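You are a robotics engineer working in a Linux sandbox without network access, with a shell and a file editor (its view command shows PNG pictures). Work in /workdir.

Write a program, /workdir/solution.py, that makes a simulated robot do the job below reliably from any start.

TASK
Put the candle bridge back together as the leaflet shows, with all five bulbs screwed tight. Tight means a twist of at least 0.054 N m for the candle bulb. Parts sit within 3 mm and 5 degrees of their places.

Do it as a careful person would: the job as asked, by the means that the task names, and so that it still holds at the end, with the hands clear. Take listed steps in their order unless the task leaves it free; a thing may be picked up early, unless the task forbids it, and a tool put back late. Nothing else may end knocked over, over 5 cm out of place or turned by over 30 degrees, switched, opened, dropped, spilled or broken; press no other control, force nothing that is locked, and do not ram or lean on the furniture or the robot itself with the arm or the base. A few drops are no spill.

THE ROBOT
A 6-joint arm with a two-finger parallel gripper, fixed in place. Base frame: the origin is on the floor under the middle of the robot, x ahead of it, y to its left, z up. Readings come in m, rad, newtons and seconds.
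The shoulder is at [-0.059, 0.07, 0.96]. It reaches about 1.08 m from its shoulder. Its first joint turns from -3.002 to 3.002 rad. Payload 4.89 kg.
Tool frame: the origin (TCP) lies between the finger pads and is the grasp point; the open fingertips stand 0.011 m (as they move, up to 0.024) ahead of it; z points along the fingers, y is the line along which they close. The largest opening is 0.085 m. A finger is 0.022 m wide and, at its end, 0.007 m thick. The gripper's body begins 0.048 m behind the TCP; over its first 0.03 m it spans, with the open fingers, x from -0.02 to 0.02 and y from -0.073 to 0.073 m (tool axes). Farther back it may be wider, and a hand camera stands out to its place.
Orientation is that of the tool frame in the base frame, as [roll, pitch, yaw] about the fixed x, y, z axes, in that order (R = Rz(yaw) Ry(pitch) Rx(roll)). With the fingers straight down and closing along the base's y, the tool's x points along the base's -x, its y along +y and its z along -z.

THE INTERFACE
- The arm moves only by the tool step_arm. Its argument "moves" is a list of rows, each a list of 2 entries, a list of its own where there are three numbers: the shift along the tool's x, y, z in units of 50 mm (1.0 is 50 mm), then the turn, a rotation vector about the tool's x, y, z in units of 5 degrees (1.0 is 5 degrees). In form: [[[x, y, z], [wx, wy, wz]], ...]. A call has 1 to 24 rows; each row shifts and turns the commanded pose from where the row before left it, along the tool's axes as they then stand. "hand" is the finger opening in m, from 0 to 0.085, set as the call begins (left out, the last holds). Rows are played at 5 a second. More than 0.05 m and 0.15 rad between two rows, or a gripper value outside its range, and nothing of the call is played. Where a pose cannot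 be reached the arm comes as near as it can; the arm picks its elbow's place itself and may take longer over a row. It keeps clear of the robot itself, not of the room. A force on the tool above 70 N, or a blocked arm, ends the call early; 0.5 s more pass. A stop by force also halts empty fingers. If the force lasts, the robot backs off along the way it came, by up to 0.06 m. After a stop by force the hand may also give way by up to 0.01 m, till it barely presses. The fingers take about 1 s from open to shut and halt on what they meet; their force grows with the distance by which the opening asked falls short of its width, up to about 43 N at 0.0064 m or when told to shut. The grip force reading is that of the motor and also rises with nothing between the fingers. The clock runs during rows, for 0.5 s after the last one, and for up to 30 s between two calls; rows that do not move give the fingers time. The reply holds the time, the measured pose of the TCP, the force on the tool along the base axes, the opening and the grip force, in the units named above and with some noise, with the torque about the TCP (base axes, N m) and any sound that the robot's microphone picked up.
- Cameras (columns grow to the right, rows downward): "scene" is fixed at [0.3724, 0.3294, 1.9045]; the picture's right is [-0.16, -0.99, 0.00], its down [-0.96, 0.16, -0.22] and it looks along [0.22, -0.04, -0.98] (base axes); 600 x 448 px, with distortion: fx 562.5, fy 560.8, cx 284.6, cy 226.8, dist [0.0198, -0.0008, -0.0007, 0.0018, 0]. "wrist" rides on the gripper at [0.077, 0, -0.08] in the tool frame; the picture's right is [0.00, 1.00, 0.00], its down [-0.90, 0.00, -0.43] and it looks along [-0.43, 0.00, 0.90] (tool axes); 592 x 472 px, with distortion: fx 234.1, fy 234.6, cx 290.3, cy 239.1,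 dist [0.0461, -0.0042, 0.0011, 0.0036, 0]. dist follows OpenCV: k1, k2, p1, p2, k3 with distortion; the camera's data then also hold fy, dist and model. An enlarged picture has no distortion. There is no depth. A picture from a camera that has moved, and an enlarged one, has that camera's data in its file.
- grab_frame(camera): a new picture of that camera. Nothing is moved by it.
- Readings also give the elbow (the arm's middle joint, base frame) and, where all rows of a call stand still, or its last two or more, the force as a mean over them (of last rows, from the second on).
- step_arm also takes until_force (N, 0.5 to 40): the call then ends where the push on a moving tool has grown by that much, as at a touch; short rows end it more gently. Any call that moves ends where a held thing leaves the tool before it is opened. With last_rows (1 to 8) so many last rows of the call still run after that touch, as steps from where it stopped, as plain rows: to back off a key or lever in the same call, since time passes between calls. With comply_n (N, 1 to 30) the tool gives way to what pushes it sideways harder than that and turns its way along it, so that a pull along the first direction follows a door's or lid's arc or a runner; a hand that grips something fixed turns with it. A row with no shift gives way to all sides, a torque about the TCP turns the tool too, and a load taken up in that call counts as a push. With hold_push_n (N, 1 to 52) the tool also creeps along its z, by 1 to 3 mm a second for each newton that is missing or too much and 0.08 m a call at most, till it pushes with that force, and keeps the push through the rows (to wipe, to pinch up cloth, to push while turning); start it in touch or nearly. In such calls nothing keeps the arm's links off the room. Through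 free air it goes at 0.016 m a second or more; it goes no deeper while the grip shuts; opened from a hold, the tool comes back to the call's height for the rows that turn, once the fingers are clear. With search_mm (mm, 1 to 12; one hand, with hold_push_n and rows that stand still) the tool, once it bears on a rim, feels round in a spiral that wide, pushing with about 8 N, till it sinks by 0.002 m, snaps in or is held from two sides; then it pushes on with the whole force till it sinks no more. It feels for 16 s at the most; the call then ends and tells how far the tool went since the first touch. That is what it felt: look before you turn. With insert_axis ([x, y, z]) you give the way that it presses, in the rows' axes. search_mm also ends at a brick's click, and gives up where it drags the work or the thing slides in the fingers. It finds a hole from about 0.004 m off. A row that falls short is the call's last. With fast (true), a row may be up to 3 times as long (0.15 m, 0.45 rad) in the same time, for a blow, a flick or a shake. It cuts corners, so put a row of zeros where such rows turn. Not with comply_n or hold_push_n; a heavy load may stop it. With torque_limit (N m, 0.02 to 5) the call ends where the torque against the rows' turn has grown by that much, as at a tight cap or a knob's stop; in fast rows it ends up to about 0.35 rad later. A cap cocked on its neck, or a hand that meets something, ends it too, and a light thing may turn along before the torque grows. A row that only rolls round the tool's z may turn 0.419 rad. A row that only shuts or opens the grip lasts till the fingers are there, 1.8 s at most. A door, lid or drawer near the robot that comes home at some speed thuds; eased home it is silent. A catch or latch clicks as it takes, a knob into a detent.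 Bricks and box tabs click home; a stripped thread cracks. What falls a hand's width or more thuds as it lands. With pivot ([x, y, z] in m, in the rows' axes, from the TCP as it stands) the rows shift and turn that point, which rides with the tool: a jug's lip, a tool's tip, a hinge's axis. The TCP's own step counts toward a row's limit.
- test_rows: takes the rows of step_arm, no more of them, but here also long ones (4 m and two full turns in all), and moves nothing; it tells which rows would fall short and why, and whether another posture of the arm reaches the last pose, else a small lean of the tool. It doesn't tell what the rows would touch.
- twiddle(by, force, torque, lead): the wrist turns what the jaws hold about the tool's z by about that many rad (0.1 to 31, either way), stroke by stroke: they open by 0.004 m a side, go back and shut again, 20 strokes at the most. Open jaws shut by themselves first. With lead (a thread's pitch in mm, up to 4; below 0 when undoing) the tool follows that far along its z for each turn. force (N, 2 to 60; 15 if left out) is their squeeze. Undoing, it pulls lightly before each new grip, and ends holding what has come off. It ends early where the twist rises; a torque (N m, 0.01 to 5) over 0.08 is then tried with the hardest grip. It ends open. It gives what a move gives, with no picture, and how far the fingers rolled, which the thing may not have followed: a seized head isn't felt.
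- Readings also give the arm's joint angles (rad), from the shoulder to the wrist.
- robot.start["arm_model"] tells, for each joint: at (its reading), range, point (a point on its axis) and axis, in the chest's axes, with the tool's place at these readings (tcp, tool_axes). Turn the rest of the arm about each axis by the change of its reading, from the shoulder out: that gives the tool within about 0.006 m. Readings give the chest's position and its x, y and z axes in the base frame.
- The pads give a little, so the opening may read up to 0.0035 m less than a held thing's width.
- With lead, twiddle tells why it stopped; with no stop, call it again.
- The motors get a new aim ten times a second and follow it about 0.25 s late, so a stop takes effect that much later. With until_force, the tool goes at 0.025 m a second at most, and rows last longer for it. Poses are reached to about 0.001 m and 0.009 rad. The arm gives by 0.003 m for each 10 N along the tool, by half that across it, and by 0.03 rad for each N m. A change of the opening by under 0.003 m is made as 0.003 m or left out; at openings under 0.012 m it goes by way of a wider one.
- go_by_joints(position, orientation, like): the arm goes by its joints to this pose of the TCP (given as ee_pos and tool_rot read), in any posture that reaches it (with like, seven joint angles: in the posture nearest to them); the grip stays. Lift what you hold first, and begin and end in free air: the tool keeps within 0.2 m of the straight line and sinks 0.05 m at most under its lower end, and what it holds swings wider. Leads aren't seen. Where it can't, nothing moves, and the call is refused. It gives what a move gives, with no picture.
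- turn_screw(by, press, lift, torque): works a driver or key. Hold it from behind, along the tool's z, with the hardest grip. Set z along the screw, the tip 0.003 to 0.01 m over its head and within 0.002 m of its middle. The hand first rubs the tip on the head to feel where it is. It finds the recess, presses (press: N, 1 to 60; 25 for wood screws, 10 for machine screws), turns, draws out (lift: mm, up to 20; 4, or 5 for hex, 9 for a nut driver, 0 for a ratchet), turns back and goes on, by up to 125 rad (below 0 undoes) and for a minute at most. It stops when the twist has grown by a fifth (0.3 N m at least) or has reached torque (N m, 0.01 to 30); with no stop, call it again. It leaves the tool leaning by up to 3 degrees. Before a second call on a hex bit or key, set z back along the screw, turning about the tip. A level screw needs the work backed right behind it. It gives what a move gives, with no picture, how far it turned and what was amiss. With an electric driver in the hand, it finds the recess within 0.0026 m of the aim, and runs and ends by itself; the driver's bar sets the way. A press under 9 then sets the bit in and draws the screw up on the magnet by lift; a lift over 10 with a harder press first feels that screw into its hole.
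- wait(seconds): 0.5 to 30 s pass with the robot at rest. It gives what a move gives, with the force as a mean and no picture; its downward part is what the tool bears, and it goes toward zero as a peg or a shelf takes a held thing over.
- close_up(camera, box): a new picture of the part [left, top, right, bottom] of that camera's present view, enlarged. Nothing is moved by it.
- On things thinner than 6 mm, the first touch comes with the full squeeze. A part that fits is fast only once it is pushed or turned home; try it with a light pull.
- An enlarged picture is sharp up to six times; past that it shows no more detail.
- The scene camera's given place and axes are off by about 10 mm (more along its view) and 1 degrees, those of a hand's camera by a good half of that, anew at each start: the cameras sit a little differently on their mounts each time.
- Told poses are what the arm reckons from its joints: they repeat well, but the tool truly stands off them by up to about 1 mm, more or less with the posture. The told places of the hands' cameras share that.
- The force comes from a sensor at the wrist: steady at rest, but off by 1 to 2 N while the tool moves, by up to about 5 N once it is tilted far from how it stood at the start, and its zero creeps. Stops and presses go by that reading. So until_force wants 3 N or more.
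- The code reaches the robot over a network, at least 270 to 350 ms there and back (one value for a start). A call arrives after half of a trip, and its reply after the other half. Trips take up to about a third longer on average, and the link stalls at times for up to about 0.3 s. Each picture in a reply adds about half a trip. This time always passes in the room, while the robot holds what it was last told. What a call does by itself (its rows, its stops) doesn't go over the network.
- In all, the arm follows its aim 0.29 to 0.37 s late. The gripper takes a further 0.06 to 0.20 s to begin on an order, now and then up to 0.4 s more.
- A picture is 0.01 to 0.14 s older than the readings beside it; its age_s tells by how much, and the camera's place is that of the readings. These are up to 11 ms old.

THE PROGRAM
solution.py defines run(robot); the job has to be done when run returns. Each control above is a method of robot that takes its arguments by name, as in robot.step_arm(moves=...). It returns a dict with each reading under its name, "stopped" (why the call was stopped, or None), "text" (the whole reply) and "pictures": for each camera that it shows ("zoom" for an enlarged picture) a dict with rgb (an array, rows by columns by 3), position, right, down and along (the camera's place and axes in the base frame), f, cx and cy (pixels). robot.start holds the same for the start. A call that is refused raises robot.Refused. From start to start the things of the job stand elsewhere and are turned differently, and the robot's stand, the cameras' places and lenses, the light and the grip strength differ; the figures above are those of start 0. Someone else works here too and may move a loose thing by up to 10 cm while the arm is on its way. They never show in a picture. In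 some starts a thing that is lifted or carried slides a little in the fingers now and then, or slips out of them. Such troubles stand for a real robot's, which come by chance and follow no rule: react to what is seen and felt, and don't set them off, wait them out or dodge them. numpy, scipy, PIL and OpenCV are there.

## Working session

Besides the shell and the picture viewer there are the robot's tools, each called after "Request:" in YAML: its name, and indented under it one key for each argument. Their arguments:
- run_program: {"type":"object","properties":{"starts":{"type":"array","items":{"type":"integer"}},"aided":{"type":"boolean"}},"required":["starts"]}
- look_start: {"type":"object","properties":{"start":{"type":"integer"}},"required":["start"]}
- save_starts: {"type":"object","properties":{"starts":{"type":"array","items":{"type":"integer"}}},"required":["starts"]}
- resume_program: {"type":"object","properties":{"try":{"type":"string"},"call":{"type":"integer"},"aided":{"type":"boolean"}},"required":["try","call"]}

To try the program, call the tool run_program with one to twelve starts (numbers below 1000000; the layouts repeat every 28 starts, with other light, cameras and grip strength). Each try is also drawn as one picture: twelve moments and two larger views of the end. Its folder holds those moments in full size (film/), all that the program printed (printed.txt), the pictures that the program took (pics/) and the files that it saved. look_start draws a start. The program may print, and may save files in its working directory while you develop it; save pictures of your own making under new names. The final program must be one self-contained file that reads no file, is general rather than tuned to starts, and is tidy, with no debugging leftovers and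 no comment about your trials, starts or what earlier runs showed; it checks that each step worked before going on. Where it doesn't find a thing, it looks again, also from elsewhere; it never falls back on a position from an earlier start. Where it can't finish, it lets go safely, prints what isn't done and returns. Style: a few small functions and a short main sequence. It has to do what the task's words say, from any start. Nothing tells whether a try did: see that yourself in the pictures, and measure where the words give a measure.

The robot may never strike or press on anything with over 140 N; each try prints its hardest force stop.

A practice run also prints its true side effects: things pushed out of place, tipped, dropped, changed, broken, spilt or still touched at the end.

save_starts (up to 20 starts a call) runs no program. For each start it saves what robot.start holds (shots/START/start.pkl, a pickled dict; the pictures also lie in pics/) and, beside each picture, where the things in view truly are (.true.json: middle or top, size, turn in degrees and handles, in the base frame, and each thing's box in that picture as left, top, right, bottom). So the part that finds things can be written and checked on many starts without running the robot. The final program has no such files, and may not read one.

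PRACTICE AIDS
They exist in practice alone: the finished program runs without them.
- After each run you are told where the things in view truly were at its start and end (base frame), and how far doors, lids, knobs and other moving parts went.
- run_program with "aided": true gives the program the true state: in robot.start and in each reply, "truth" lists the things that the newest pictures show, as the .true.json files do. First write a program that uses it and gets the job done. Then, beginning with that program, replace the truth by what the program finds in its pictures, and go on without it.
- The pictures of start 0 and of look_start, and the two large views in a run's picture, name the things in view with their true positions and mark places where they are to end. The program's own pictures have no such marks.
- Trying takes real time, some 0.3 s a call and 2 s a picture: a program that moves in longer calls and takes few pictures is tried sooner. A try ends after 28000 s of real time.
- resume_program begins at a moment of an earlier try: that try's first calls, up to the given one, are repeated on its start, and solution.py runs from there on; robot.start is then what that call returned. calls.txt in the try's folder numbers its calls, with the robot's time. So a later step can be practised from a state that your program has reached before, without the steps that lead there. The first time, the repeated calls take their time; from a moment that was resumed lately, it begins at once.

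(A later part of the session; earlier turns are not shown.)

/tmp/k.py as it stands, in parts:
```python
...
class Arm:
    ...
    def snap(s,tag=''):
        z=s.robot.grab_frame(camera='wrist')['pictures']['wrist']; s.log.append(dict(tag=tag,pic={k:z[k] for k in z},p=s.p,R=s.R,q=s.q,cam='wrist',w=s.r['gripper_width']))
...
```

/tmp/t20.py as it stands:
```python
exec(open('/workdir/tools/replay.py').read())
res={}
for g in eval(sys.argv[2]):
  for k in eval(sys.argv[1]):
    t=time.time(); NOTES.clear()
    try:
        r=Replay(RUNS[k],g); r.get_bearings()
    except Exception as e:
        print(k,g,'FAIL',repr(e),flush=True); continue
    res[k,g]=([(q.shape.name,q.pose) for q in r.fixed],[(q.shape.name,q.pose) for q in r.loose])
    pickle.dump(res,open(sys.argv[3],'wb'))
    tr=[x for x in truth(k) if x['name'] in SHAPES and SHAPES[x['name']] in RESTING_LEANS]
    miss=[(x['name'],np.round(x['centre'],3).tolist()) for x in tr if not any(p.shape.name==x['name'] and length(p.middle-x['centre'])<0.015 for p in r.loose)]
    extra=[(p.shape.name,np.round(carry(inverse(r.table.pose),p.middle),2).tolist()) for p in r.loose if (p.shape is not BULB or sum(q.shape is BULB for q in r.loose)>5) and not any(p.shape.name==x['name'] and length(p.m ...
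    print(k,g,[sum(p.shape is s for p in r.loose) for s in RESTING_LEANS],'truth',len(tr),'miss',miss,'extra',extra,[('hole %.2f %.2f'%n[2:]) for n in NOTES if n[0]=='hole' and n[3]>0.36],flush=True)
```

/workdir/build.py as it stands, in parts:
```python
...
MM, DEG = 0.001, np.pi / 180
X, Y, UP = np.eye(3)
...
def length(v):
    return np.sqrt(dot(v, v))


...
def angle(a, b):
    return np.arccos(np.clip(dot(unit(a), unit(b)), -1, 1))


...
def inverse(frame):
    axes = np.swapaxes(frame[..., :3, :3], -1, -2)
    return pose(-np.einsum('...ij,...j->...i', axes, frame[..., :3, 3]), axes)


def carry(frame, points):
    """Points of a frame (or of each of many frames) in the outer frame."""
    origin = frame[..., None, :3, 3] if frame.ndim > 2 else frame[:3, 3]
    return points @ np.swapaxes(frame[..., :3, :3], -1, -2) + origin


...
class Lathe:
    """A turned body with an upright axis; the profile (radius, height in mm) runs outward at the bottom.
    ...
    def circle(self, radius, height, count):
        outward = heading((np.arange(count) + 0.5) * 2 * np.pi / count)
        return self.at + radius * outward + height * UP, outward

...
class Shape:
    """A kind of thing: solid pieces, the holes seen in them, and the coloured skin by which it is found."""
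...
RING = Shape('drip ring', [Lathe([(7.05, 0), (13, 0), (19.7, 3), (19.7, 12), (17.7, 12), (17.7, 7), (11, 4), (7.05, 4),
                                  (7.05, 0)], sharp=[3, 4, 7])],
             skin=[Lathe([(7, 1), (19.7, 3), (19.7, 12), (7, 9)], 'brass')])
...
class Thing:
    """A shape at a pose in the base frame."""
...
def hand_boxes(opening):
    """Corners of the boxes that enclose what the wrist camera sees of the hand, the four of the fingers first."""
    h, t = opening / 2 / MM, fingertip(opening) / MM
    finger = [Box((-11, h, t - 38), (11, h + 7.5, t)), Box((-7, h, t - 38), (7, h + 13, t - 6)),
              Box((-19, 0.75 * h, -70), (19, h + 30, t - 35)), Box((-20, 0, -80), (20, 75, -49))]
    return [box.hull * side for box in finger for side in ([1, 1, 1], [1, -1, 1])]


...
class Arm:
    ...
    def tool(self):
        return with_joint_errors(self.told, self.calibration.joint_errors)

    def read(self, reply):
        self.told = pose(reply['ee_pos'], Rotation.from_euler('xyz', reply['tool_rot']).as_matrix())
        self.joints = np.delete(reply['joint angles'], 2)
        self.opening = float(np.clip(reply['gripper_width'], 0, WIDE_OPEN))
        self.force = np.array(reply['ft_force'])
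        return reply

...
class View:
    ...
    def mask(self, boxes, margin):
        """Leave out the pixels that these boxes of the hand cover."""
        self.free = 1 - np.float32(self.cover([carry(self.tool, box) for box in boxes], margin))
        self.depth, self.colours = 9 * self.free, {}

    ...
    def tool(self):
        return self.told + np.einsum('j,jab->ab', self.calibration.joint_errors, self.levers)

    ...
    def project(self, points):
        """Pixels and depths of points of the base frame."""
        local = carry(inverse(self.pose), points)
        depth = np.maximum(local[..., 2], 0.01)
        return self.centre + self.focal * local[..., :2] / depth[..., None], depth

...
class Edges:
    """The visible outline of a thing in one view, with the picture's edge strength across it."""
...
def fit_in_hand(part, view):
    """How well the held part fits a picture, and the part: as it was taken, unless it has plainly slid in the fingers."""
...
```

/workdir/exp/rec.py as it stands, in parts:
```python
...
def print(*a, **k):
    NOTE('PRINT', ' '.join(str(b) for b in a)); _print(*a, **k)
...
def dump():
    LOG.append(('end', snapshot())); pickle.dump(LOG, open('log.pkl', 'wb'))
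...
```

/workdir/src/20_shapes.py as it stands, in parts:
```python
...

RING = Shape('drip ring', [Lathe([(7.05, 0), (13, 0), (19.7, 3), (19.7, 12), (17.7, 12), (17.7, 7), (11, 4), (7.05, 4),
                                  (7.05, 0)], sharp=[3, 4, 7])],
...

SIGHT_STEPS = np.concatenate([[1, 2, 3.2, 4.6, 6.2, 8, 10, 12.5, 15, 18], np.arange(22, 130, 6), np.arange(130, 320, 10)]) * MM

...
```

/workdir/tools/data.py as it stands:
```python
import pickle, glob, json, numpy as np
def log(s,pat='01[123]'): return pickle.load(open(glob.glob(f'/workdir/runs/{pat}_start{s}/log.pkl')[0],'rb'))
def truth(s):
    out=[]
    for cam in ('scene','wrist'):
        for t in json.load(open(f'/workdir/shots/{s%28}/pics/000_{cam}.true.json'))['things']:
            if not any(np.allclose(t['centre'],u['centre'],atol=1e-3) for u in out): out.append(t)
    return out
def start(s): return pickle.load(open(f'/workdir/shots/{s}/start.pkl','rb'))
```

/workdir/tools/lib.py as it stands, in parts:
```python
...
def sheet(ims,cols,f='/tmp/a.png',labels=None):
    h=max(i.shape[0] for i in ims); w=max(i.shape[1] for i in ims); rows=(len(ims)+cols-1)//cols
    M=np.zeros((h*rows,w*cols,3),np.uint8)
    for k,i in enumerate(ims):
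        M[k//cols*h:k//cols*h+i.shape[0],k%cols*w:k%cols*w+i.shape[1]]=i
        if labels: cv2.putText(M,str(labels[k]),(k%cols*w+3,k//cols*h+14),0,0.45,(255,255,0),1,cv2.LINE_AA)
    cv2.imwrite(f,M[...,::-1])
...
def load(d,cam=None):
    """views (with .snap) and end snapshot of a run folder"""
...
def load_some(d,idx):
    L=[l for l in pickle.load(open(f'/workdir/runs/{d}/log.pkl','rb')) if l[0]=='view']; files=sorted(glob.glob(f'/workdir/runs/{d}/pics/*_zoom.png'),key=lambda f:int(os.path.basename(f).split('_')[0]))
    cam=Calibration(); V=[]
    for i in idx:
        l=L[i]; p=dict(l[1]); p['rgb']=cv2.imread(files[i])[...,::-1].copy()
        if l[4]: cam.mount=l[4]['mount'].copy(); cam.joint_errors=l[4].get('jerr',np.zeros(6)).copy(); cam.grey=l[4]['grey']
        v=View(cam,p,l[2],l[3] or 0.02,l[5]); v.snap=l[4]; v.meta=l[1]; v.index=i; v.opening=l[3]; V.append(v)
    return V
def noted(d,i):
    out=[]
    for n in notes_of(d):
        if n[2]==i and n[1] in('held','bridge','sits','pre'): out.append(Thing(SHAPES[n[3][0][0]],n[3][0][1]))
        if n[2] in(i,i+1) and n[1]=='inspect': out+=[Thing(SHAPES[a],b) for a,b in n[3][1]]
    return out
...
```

View /tmp/a.png

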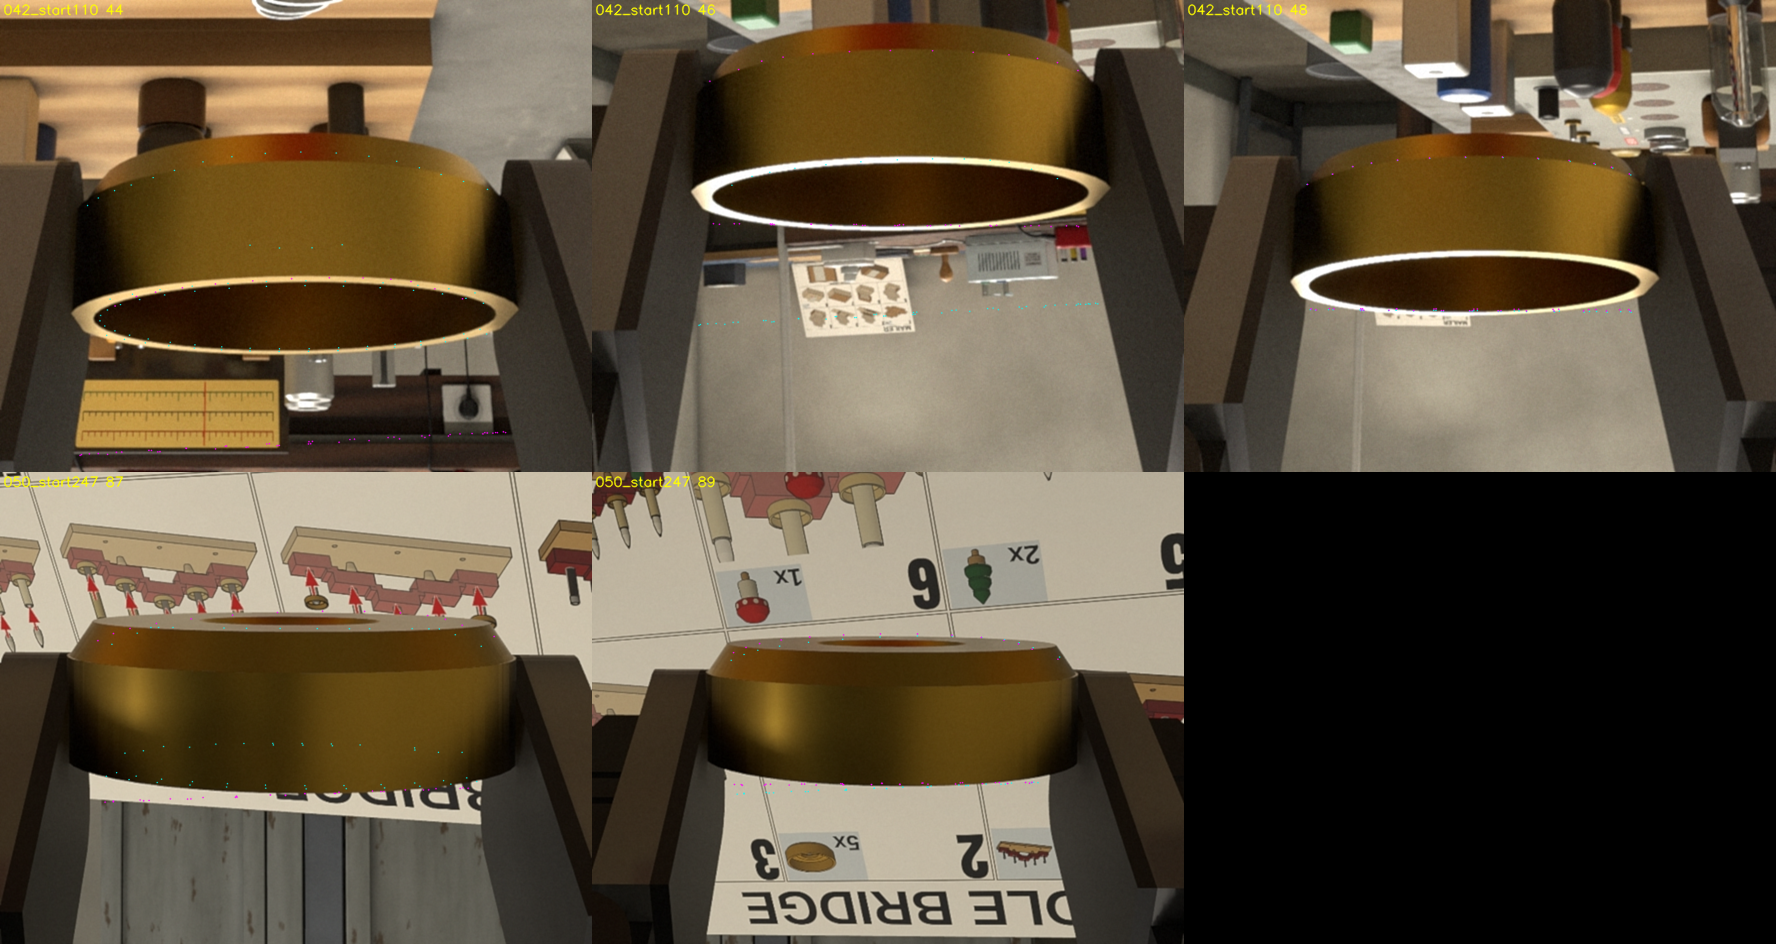

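```bash
cd /workdir && cat > /tmp/e2.py <<'P'
exec(open('/workdir/tools/lib.py').read())
def ring(rb=17.7,zc=3,sharp=[0,1,2,3,4,7],zt=12):
    return Shape('drip ring', [Lathe([(7.05, 0), (rb, 0), (19.7, zc), (19.7, zt), (17.7, zt), (17.7, 7), (11, 4), (7.05, 4),(7.05, 0)], sharp=sharp)],skin=[Lathe([(7, 1), (19.7, 3), (19.7, 12), (7, 9)], 'brass')])
VS=[]
for d,idx in (('042_start110',[44]),('050_start247',[87])):
    for v in load_some(d,idx):
        v.mask(hand_boxes(v.opening)[:4],0.5*MM); VS.append(v)
ims=[]
for v in VS:
    R=ring(); part=Thing(R,v.tool@inverse(v.snap['grip']))
    m,seen=fit_in_hand(part,v); print(m,carry(inverse(v.tool),seen.middle)/MM,carry(inverse(v.tool),part.middle)/MM,angle(seen.axis,part.axis)/DEG)
    R.step=1*MM
    im=cv2.resize(v.rgb,None,fx=1.5,fy=1.5,interpolation=cv2.INTER_CUBIC)
    e=Edges(seen,v,[],0.001)
    for u in (v.project(e.points)[0]+0.5)*1.5-0.5: cv2.circle(im,(int(u[0]*16),int(u[1]*16)),24,(0,255,255),-1,cv2.LINE_AA,4)
    ims.append(im)
sheet(ims,2)
P
python3 /tmp/e2.py
```

```text
0.9422943809792244 [ 0.761 -0.071 19.597] [ 0.617  0.403 19.703] 0.9145802751776825
0.8338276241437026 [ 9.281  0.038 16.274] [ 7.808  0.289 17.459] 2.90396283323629
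```

View /tmp/a.png

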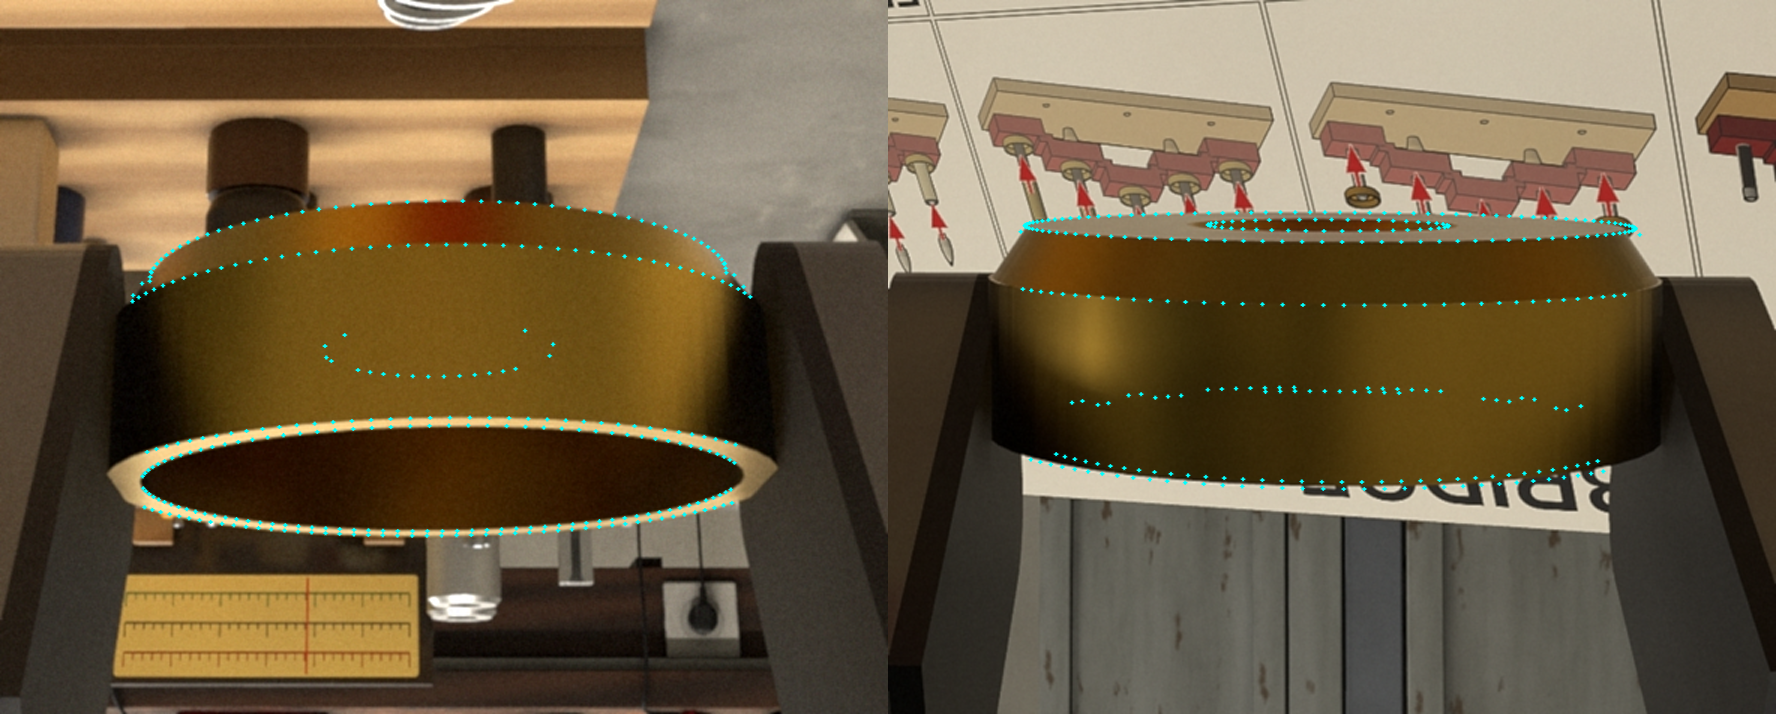

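```bash
cd /workdir && cat > /tmp/e3.py <<'P'
exec(open('/workdir/tools/lib.py').read())
import collections
out=[]
for f in sorted(glob.glob('/workdir/runs/04[0-9]_*/log.pkl')+glob.glob('/workdir/runs/050_*/log.pkl')):
    d=f.split('/')[-2]; L=pickle.load(open(f,'rb')); V=[l for l in L if l[0]=='view']
    for n in L:
        if n[0]=='note' and n[1]=='held':
            s=V[n[2]][4]; g=inverse(s['grip'])
            out.append((d,n[2],s['held'],angle(g[:3,2],-UP)/DEG*np.sign(-g[0,2]),n[3][1],length(n[3][2]),n[3][3]))
pickle.dump(out,open('/tmp/helds.pkl','wb'))
print(collections.Counter(o[2] for o in out))
R=[o for o in out if o[2]=='drip ring']
print(collections.Counter(int(round(o[3],-1)) for o in R))
for o in out:
    if o[5]>4 or o[4]<0.6: print('%s v%d %s slant %.0f merit %.2f moved %.1f turned %.1f'%o)
P
python3 /tmp/e3.py; nproc
```

```text
Counter({'drip ring': 202, 'candle sleeve': 177, 'candle bulb': 171, 'fir tree': 67, 'toadstool': 32})
Counter({0: 131, 10: 19, -10: 10, 30: 9, 20: 8, -30: 6, -20: 6, 50: 4, 40: 3, -40: 3, 60: 2, 70: 1})
042_start110 v44 drip ring slant 40 merit 0.86 moved 11.8 turned 4.6
042_start110 v46 drip ring slant 44 merit 0.80 moved 18.6 turned 5.1
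042_start111 v127 fir tree slant 10 merit 0.67 moved 4.0 turned 1.1
050_start230 v49 drip ring slant -0 merit 0.82 moved 5.1 turned 23.5
050_start247 v87 drip ring slant 60 merit 0.81 moved 20.0 turned 7.4
050_start247 v114 drip ring slant 20 merit 0.73 moved 13.0 turned 25.3
050_start247 v118 drip ring slant 45 merit 0.51 moved 6.4 turned 29.6
050_start247 v120 drip ring slant 75 merit 0.63 moved 12.5 turned 5.6
2
```

```bash
cd /workdir && grep -n "^v\(11[0-9]\|12[0-4]\) " runs/050_start247/notes.txt | cut -c1-220; cat > /tmp/e4.py <<'P'
exec(open('/workdir/tools/lib.py').read())
ims=[];labels=[]
for d,idx in (('050_start247',[112,113,114,116,118,120]),):
    for v in load_some(d,idx):
        im=cv2.resize(v.rgb,None,fx=1,fy=1,interpolation=cv2.INTER_CUBIC)
        for t in noted(d,v.index):
            if t.shape is RING:
                e=Edges(t,v,[],0.001)
                for u in (v.project(e.points)[0]): cv2.circle(im,(int(u[0]*16),int(u[1]*16)),20,(0,255,255),-1,cv2.LINE_AA,4)
        ims.append(im); labels.append(f'{d} {v.index}')
sheet(ims,3,labels=labels)
P
python3 /tmp/e4.py
```

```text
148:v110 c282 slid (0.78) (-0.27 -0.51 -0.26)
149:v110 c282 bridge <bridge [512 277 823] t0>
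150:v110 c282 sits <ring [482 286 903] t4> -0.09 (-0.23 -0.15 58.77) 4.44
151:v112 c286 hole <bulb [503 353 892] t0> 0.00 0.00
152:v112 c286 hole <bulb [483 286 919] t0> 0.00 0.00
153:v112 c286 inspect <ring [530 298 766] t0> [<ring [530 298 766] t0>] []
154:v112 c286 plan cost 2.2 tilt 20/20 w 39.4+5.0
155:v113 c289 pre <ring [530 298 766] t0> 0.76 (0.38 0.07 0.00)
156:v113 c291 grip None 1.15 39.40 39.40 (0.50 -1.30 4.00)
157:v113 c292 free False (-0.50 -0.20 -1.40)
158:v114 c295 held <ring [493 282 938] t25> 0.73 (8.17 -0.27 -10.07) 25.25
159:v115 c296 slid (0.76) (0.50 0.08 -0.23)
160:v115 c296 bridge <bridge [512 277 823] t0>
161:v116 c298 held <ring [484 286 931] t0> 0.89 (-0.28 -0.13 0.50) 0.27
162:v117 c299 slid (0.77) (0.12 -0.28 -0.41)
163:v117 c299 bridge <bridge [512 277 823] t0>
164:v117 c300 insert stopped in row 6: FORCE -1.79 60.00 (0.16 0.21) (3.80 -2.80 -1.50)
165:v117 c301 felt stopped in row 1: it sank and bears again, or is held from two sides
166:v117 c301 feel True 3.52 (-1.04 1.31) (3.70 -1.80 -0.10)
167:v117 c302 free False (-0.20 -0.30 0.40)
168:v118 c305 held <ring [486 280 933] t30> 0.51 (2.68 -1.45 -5.67) 29.58
169:v119 c306 slid (0.77) (-0.13 0.13 -0.55)
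170:v119 c306 bridge <bridge [512 277 822] t0>
171:v120 c309 held <ring [496 285 934] t6> 0.63 (-6.74 0.54 10.55) 5.57
172:v121 c310 slid (0.84) (-0.55 -0.30 -0.42)
173:v121 c310 bridge <bridge [512 277 823] t0>
174:v121 c311 insert stopped in row 9: FORCE 1.66 34.00 (-0.97 0.01) (-0.70 -3.00 -5.50)
175:v121 c312 felt None
176:v121 c312 feel False 60.72 (-2.76 0.41) (-2.30 -2.90 -4.60)
177:v122 c315 slid (0.71 0.70 0.63) (-0.15 -0.01 -0.31)
178:v122 c315 bridge <bridge [512 277 823] t0>
179:v122 c315 sits <ring [483 285 904] t3> 0.27 (-0.54 -0.55 59.43) 3.36
180:v123 c318 slid (0.80) (0.43 0.58 0.28)
181:v123 c318 bridge <bridge [512 277 823] t0>
182:v123 c318 sits <ring [483 285 845] t0> 0.99 (-0.33 -0.46 -0.49) 0.45
```

View /tmp/a.png

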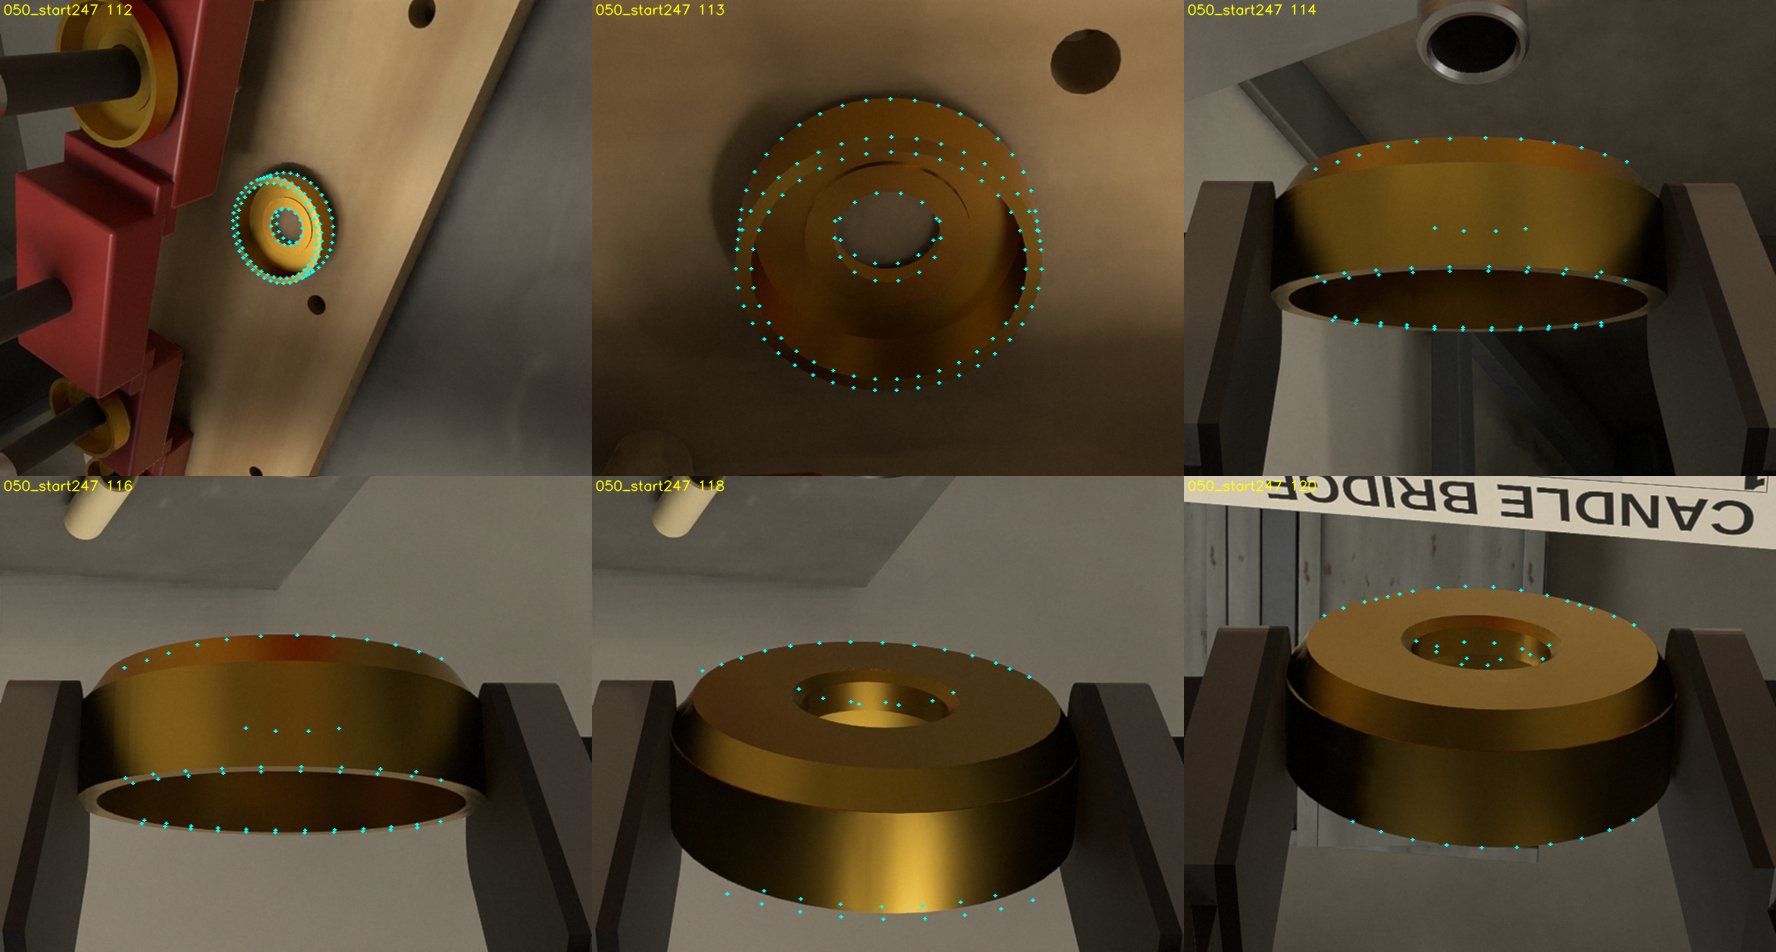

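```bash
cd /workdir && python3 - <<'P'
s=open('src/20_shapes.py').read()
s=s.replace("SIGHT_STEPS = np.concatenate([[1, 2, 3.2, 4.6, 6.2, 8, 10, 12.5, 15, 18], np.arange(22, 130, 6), np.arange(130, 320, 10)]) * MM",
"SIGHT_STEPS = np.concatenate([np.arange(1, 16, 1.25), np.arange(16, 40, 2), np.arange(40, 130, 6), np.arange(130, 320, 10)]) * MM")
open('src/20_shapes.py','w').write(s)
P
cat > /tmp/e5.py <<'P'
exec(open('/workdir/tools/lib.py').read())
def ring(p,sharp=[0,1,2,3,4,5,8]):
    rb,zc,rh,zh,ri,zf=p
    S=Shape('drip ring', [Lathe([(ri, zh),(rh,0), (rb, 0), (19.7, zc), (19.7, 12), (17.7, 12), (17.7, 7), (11, zf), (ri, zf),(ri, zh)], sharp=sharp)],skin=[Lathe([(7, 1), (19.7, 3), (19.7, 12), (7, 9)], 'brass')],step=1.5*MM)
    return S
p0=np.array([17.7,3,8,1,7.05,4])
R=ring(p0); VS=[]
for d,idx in (('042_start110',[44,46,48]),('050_start247',[87,89,114,116,118,120])):
    first=None
    for i in idx:
        v=load_some(d,[i])[0]
        v.mask(hand_boxes(v.opening)[:4],0.5*MM)
        if i in (44,87,114): first=v.snap['grip']
        part=Thing(R,v.tool@inverse(first))
        m,seen=max((fit_in_hand(part,v) for _ in range(2)),key=lambda f:f[0]); print(i,round(m,2),carry(inverse(v.tool),seen.middle)/MM,carry(inverse(v.tool),part.middle)/MM,angle(seen.axis,part.axis)/DEG)
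        first=inverse(seen.pose)@v.tool
        VS.append((v,seen))
ims=[]
for v,seen in VS:
    im=v.rgb.copy()
    e=Edges(seen,v,[],0.001)
    for u in (v.project(e.points)[0]): cv2.circle(im,(int(u[0]*16),int(u[1]*16)),16,(0,255,255),-1,cv2.LINE_AA,4)
    ims.append(im)
sheet(ims,3)
pickle.dump([s.pose for v,s in VS],open('/tmp/ringposes.pkl','wb'))
P
python3 /tmp/e5.py
```

```text
44 0.98 [ 0.833 -0.07  19.516] [ 0.617  0.403 19.703] 0.886285920500256
46 0.97 [ 0.829 -0.018 19.548] [ 0.831 -0.072 19.516] 0.01787392237574945
48 0.96 [ 0.885 -0.036 19.539] [ 0.828 -0.018 19.545] 0.12020553368740809
87 0.96 [ 9.206  0.062 16.406] [ 7.808  0.289 17.459] 2.882195435713601
89 0.96 [ 8.992 -0.113 16.861] [ 9.198  0.059 16.395] 0.017814418706232547
114 0.81 [ 2.346 -0.082 21.799] [ 1.109  1.108 22.516] 24.07238984689381
116 0.98 [ 2.231 -0.171 22.016] [ 2.345 -0.079 21.79 ] 0.17712388136637972
118 0.75 [ 2.15  -0.043 20.18 ] [ 2.232 -0.169 22.001] 33.56406627775573
120 0.87 [ 2.464 -0.138 19.927] [ 2.147 -0.04  20.167] 0.10546410362940174
```

View /tmp/a.png

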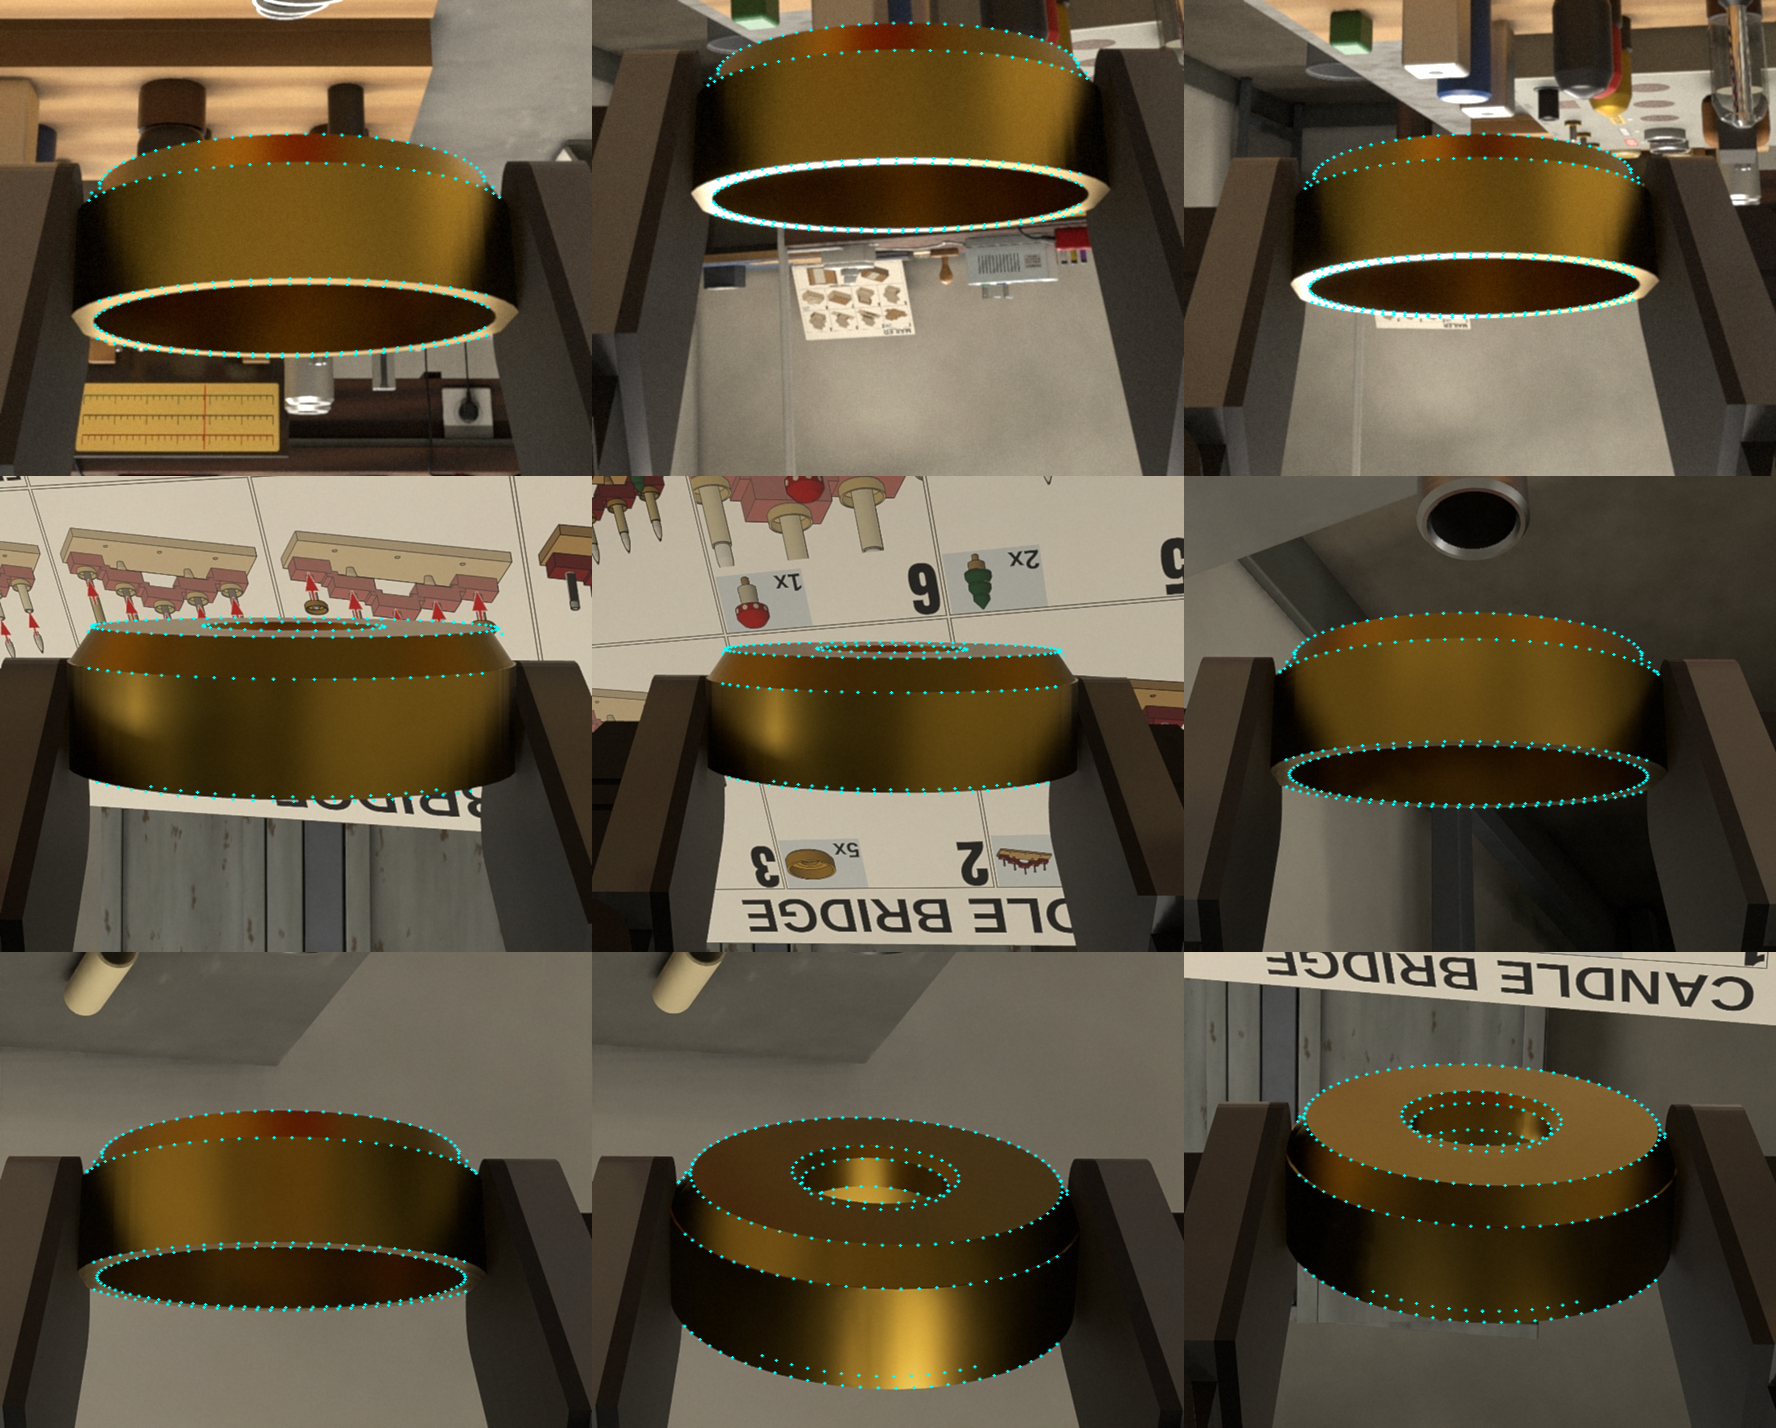

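```bash
cd /workdir && python3 - <<'P'
s=open('src/20_shapes.py').read()
old=s[s.index("RING = Shape("):s.index("             skin=[Lathe([(7, 1), (19.7, 3)")]
new="""RING = Shape('drip ring', [Lathe([(7.05, 1), (8, 0), (17.7, 0), (19.7, 3), (19.7, 12), (17.7, 12), (17.7, 7), (11, 4),
                                  (7.05, 4), (7.05, 1)], sharp=[0, 1, 2, 3, 4, 5, 8])],
"""
open('src/20_shapes.py','w').write(s.replace(old,new))
P
cat > /tmp/e6.py <<'P'
exec(open('/workdir/tools/lib.py').read())
H=[o for o in pickle.load(open('/tmp/helds.pkl','rb')) if o[2]=='drip ring' and o[5]<4]
rows=[]
for d,i,name,slant,merit,moved,turned in H[int(sys.argv[1])::2]:
    v=load_some(d,[i])[0]; v.mask(hand_boxes(v.opening)[:4],0.5*MM)
    old=[t for t in noted(d,i) if t.shape is RING][0]
    part=Thing(RING,v.tool@inverse(v.snap['grip']))
    m,seen=fit_in_hand(part,v)
    e=(seen.middle-old.middle)@v.tool[:3,:3]/MM
    rows.append([slant,merit,m,*e,angle(seen.axis,old.axis)/DEG])
    if length(e)>0.8 or rows[-1][-1]>1.5: print(d,i,np.array(rows[-1]))
rows=np.array(rows); print(len(rows),rows.mean(0),rows.std(0),rows.min(0))
P
python3 /tmp/e6.py 0 & python3 /tmp/e6.py 1; wait; cat /tmp/all20.sh
```

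```text
042_start110 48 [47.647  0.865  0.826  7.574 -0.461 -4.44   8.675]
049_start298 44 [-30.163   0.979   0.972   0.305   0.016  -0.23    1.932]
050_start226 59 [60.118  0.868  0.983 -0.241  0.197  0.02   1.52 ]
050_start247 89 [52.978  0.892  0.761 -8.18  -0.246 14.531  7.484]
97 [ 1.646  0.904  0.926  0.193 -0.004 -0.1    0.561] [15.508  0.035  0.036  1.142  0.058  1.561  1.123] [-40.405   0.811   0.761  -8.18   -0.461  -4.44    0.033]
050_start231 72 [-30.341   0.974   0.975   0.325   0.006  -0.267   2.01 ]
050_start247 116 [45.365  0.887  0.934 -4.575 -0.405  5.968  0.306]
98 [ 1.715  0.905  0.93   0.175 -0.004 -0.166  0.396] [12.311  0.036  0.032  0.506  0.043  0.646  0.244] [-39.812   0.799   0.828  -4.575  -0.405  -0.499   0.053]
export OMP_NUM_THREADS=1; python3 /tmp/t20.py "[k for k in range(14)]" "[$1]" /tmp/lay2a$1.pkl > /tmp/t20a.out 2>&1 & python3 /tmp/t20.py "[k for k in range(14,28)]" "[$1]" /tmp/lay2b$1.pkl > /tmp/t20b.out 2>&1; wait; cat /tmp/t20a.out /tmp/t20b.out | sed 's/candle //g; s/drip //g' | grep -v "\[5, 2, 1, 5, 5\] truth 15 miss \[\] extra \[\] \[\]"
```

```bash
cd /workdir && time bash /tmp/all20.sh None 2>&1 | tail -30
```

```text
10 None [5, 2, 1, 5, 5] truth 15 miss [] extra [('fir tree', [0.83, 0.42, 0.04])] []
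21 None [5, 2, 1, 5, 5] truth 15 miss [] extra [] ['hole -0.01 0.66']
real	3m50.826s
user	7m22.792s
sys	0m1.029s
```

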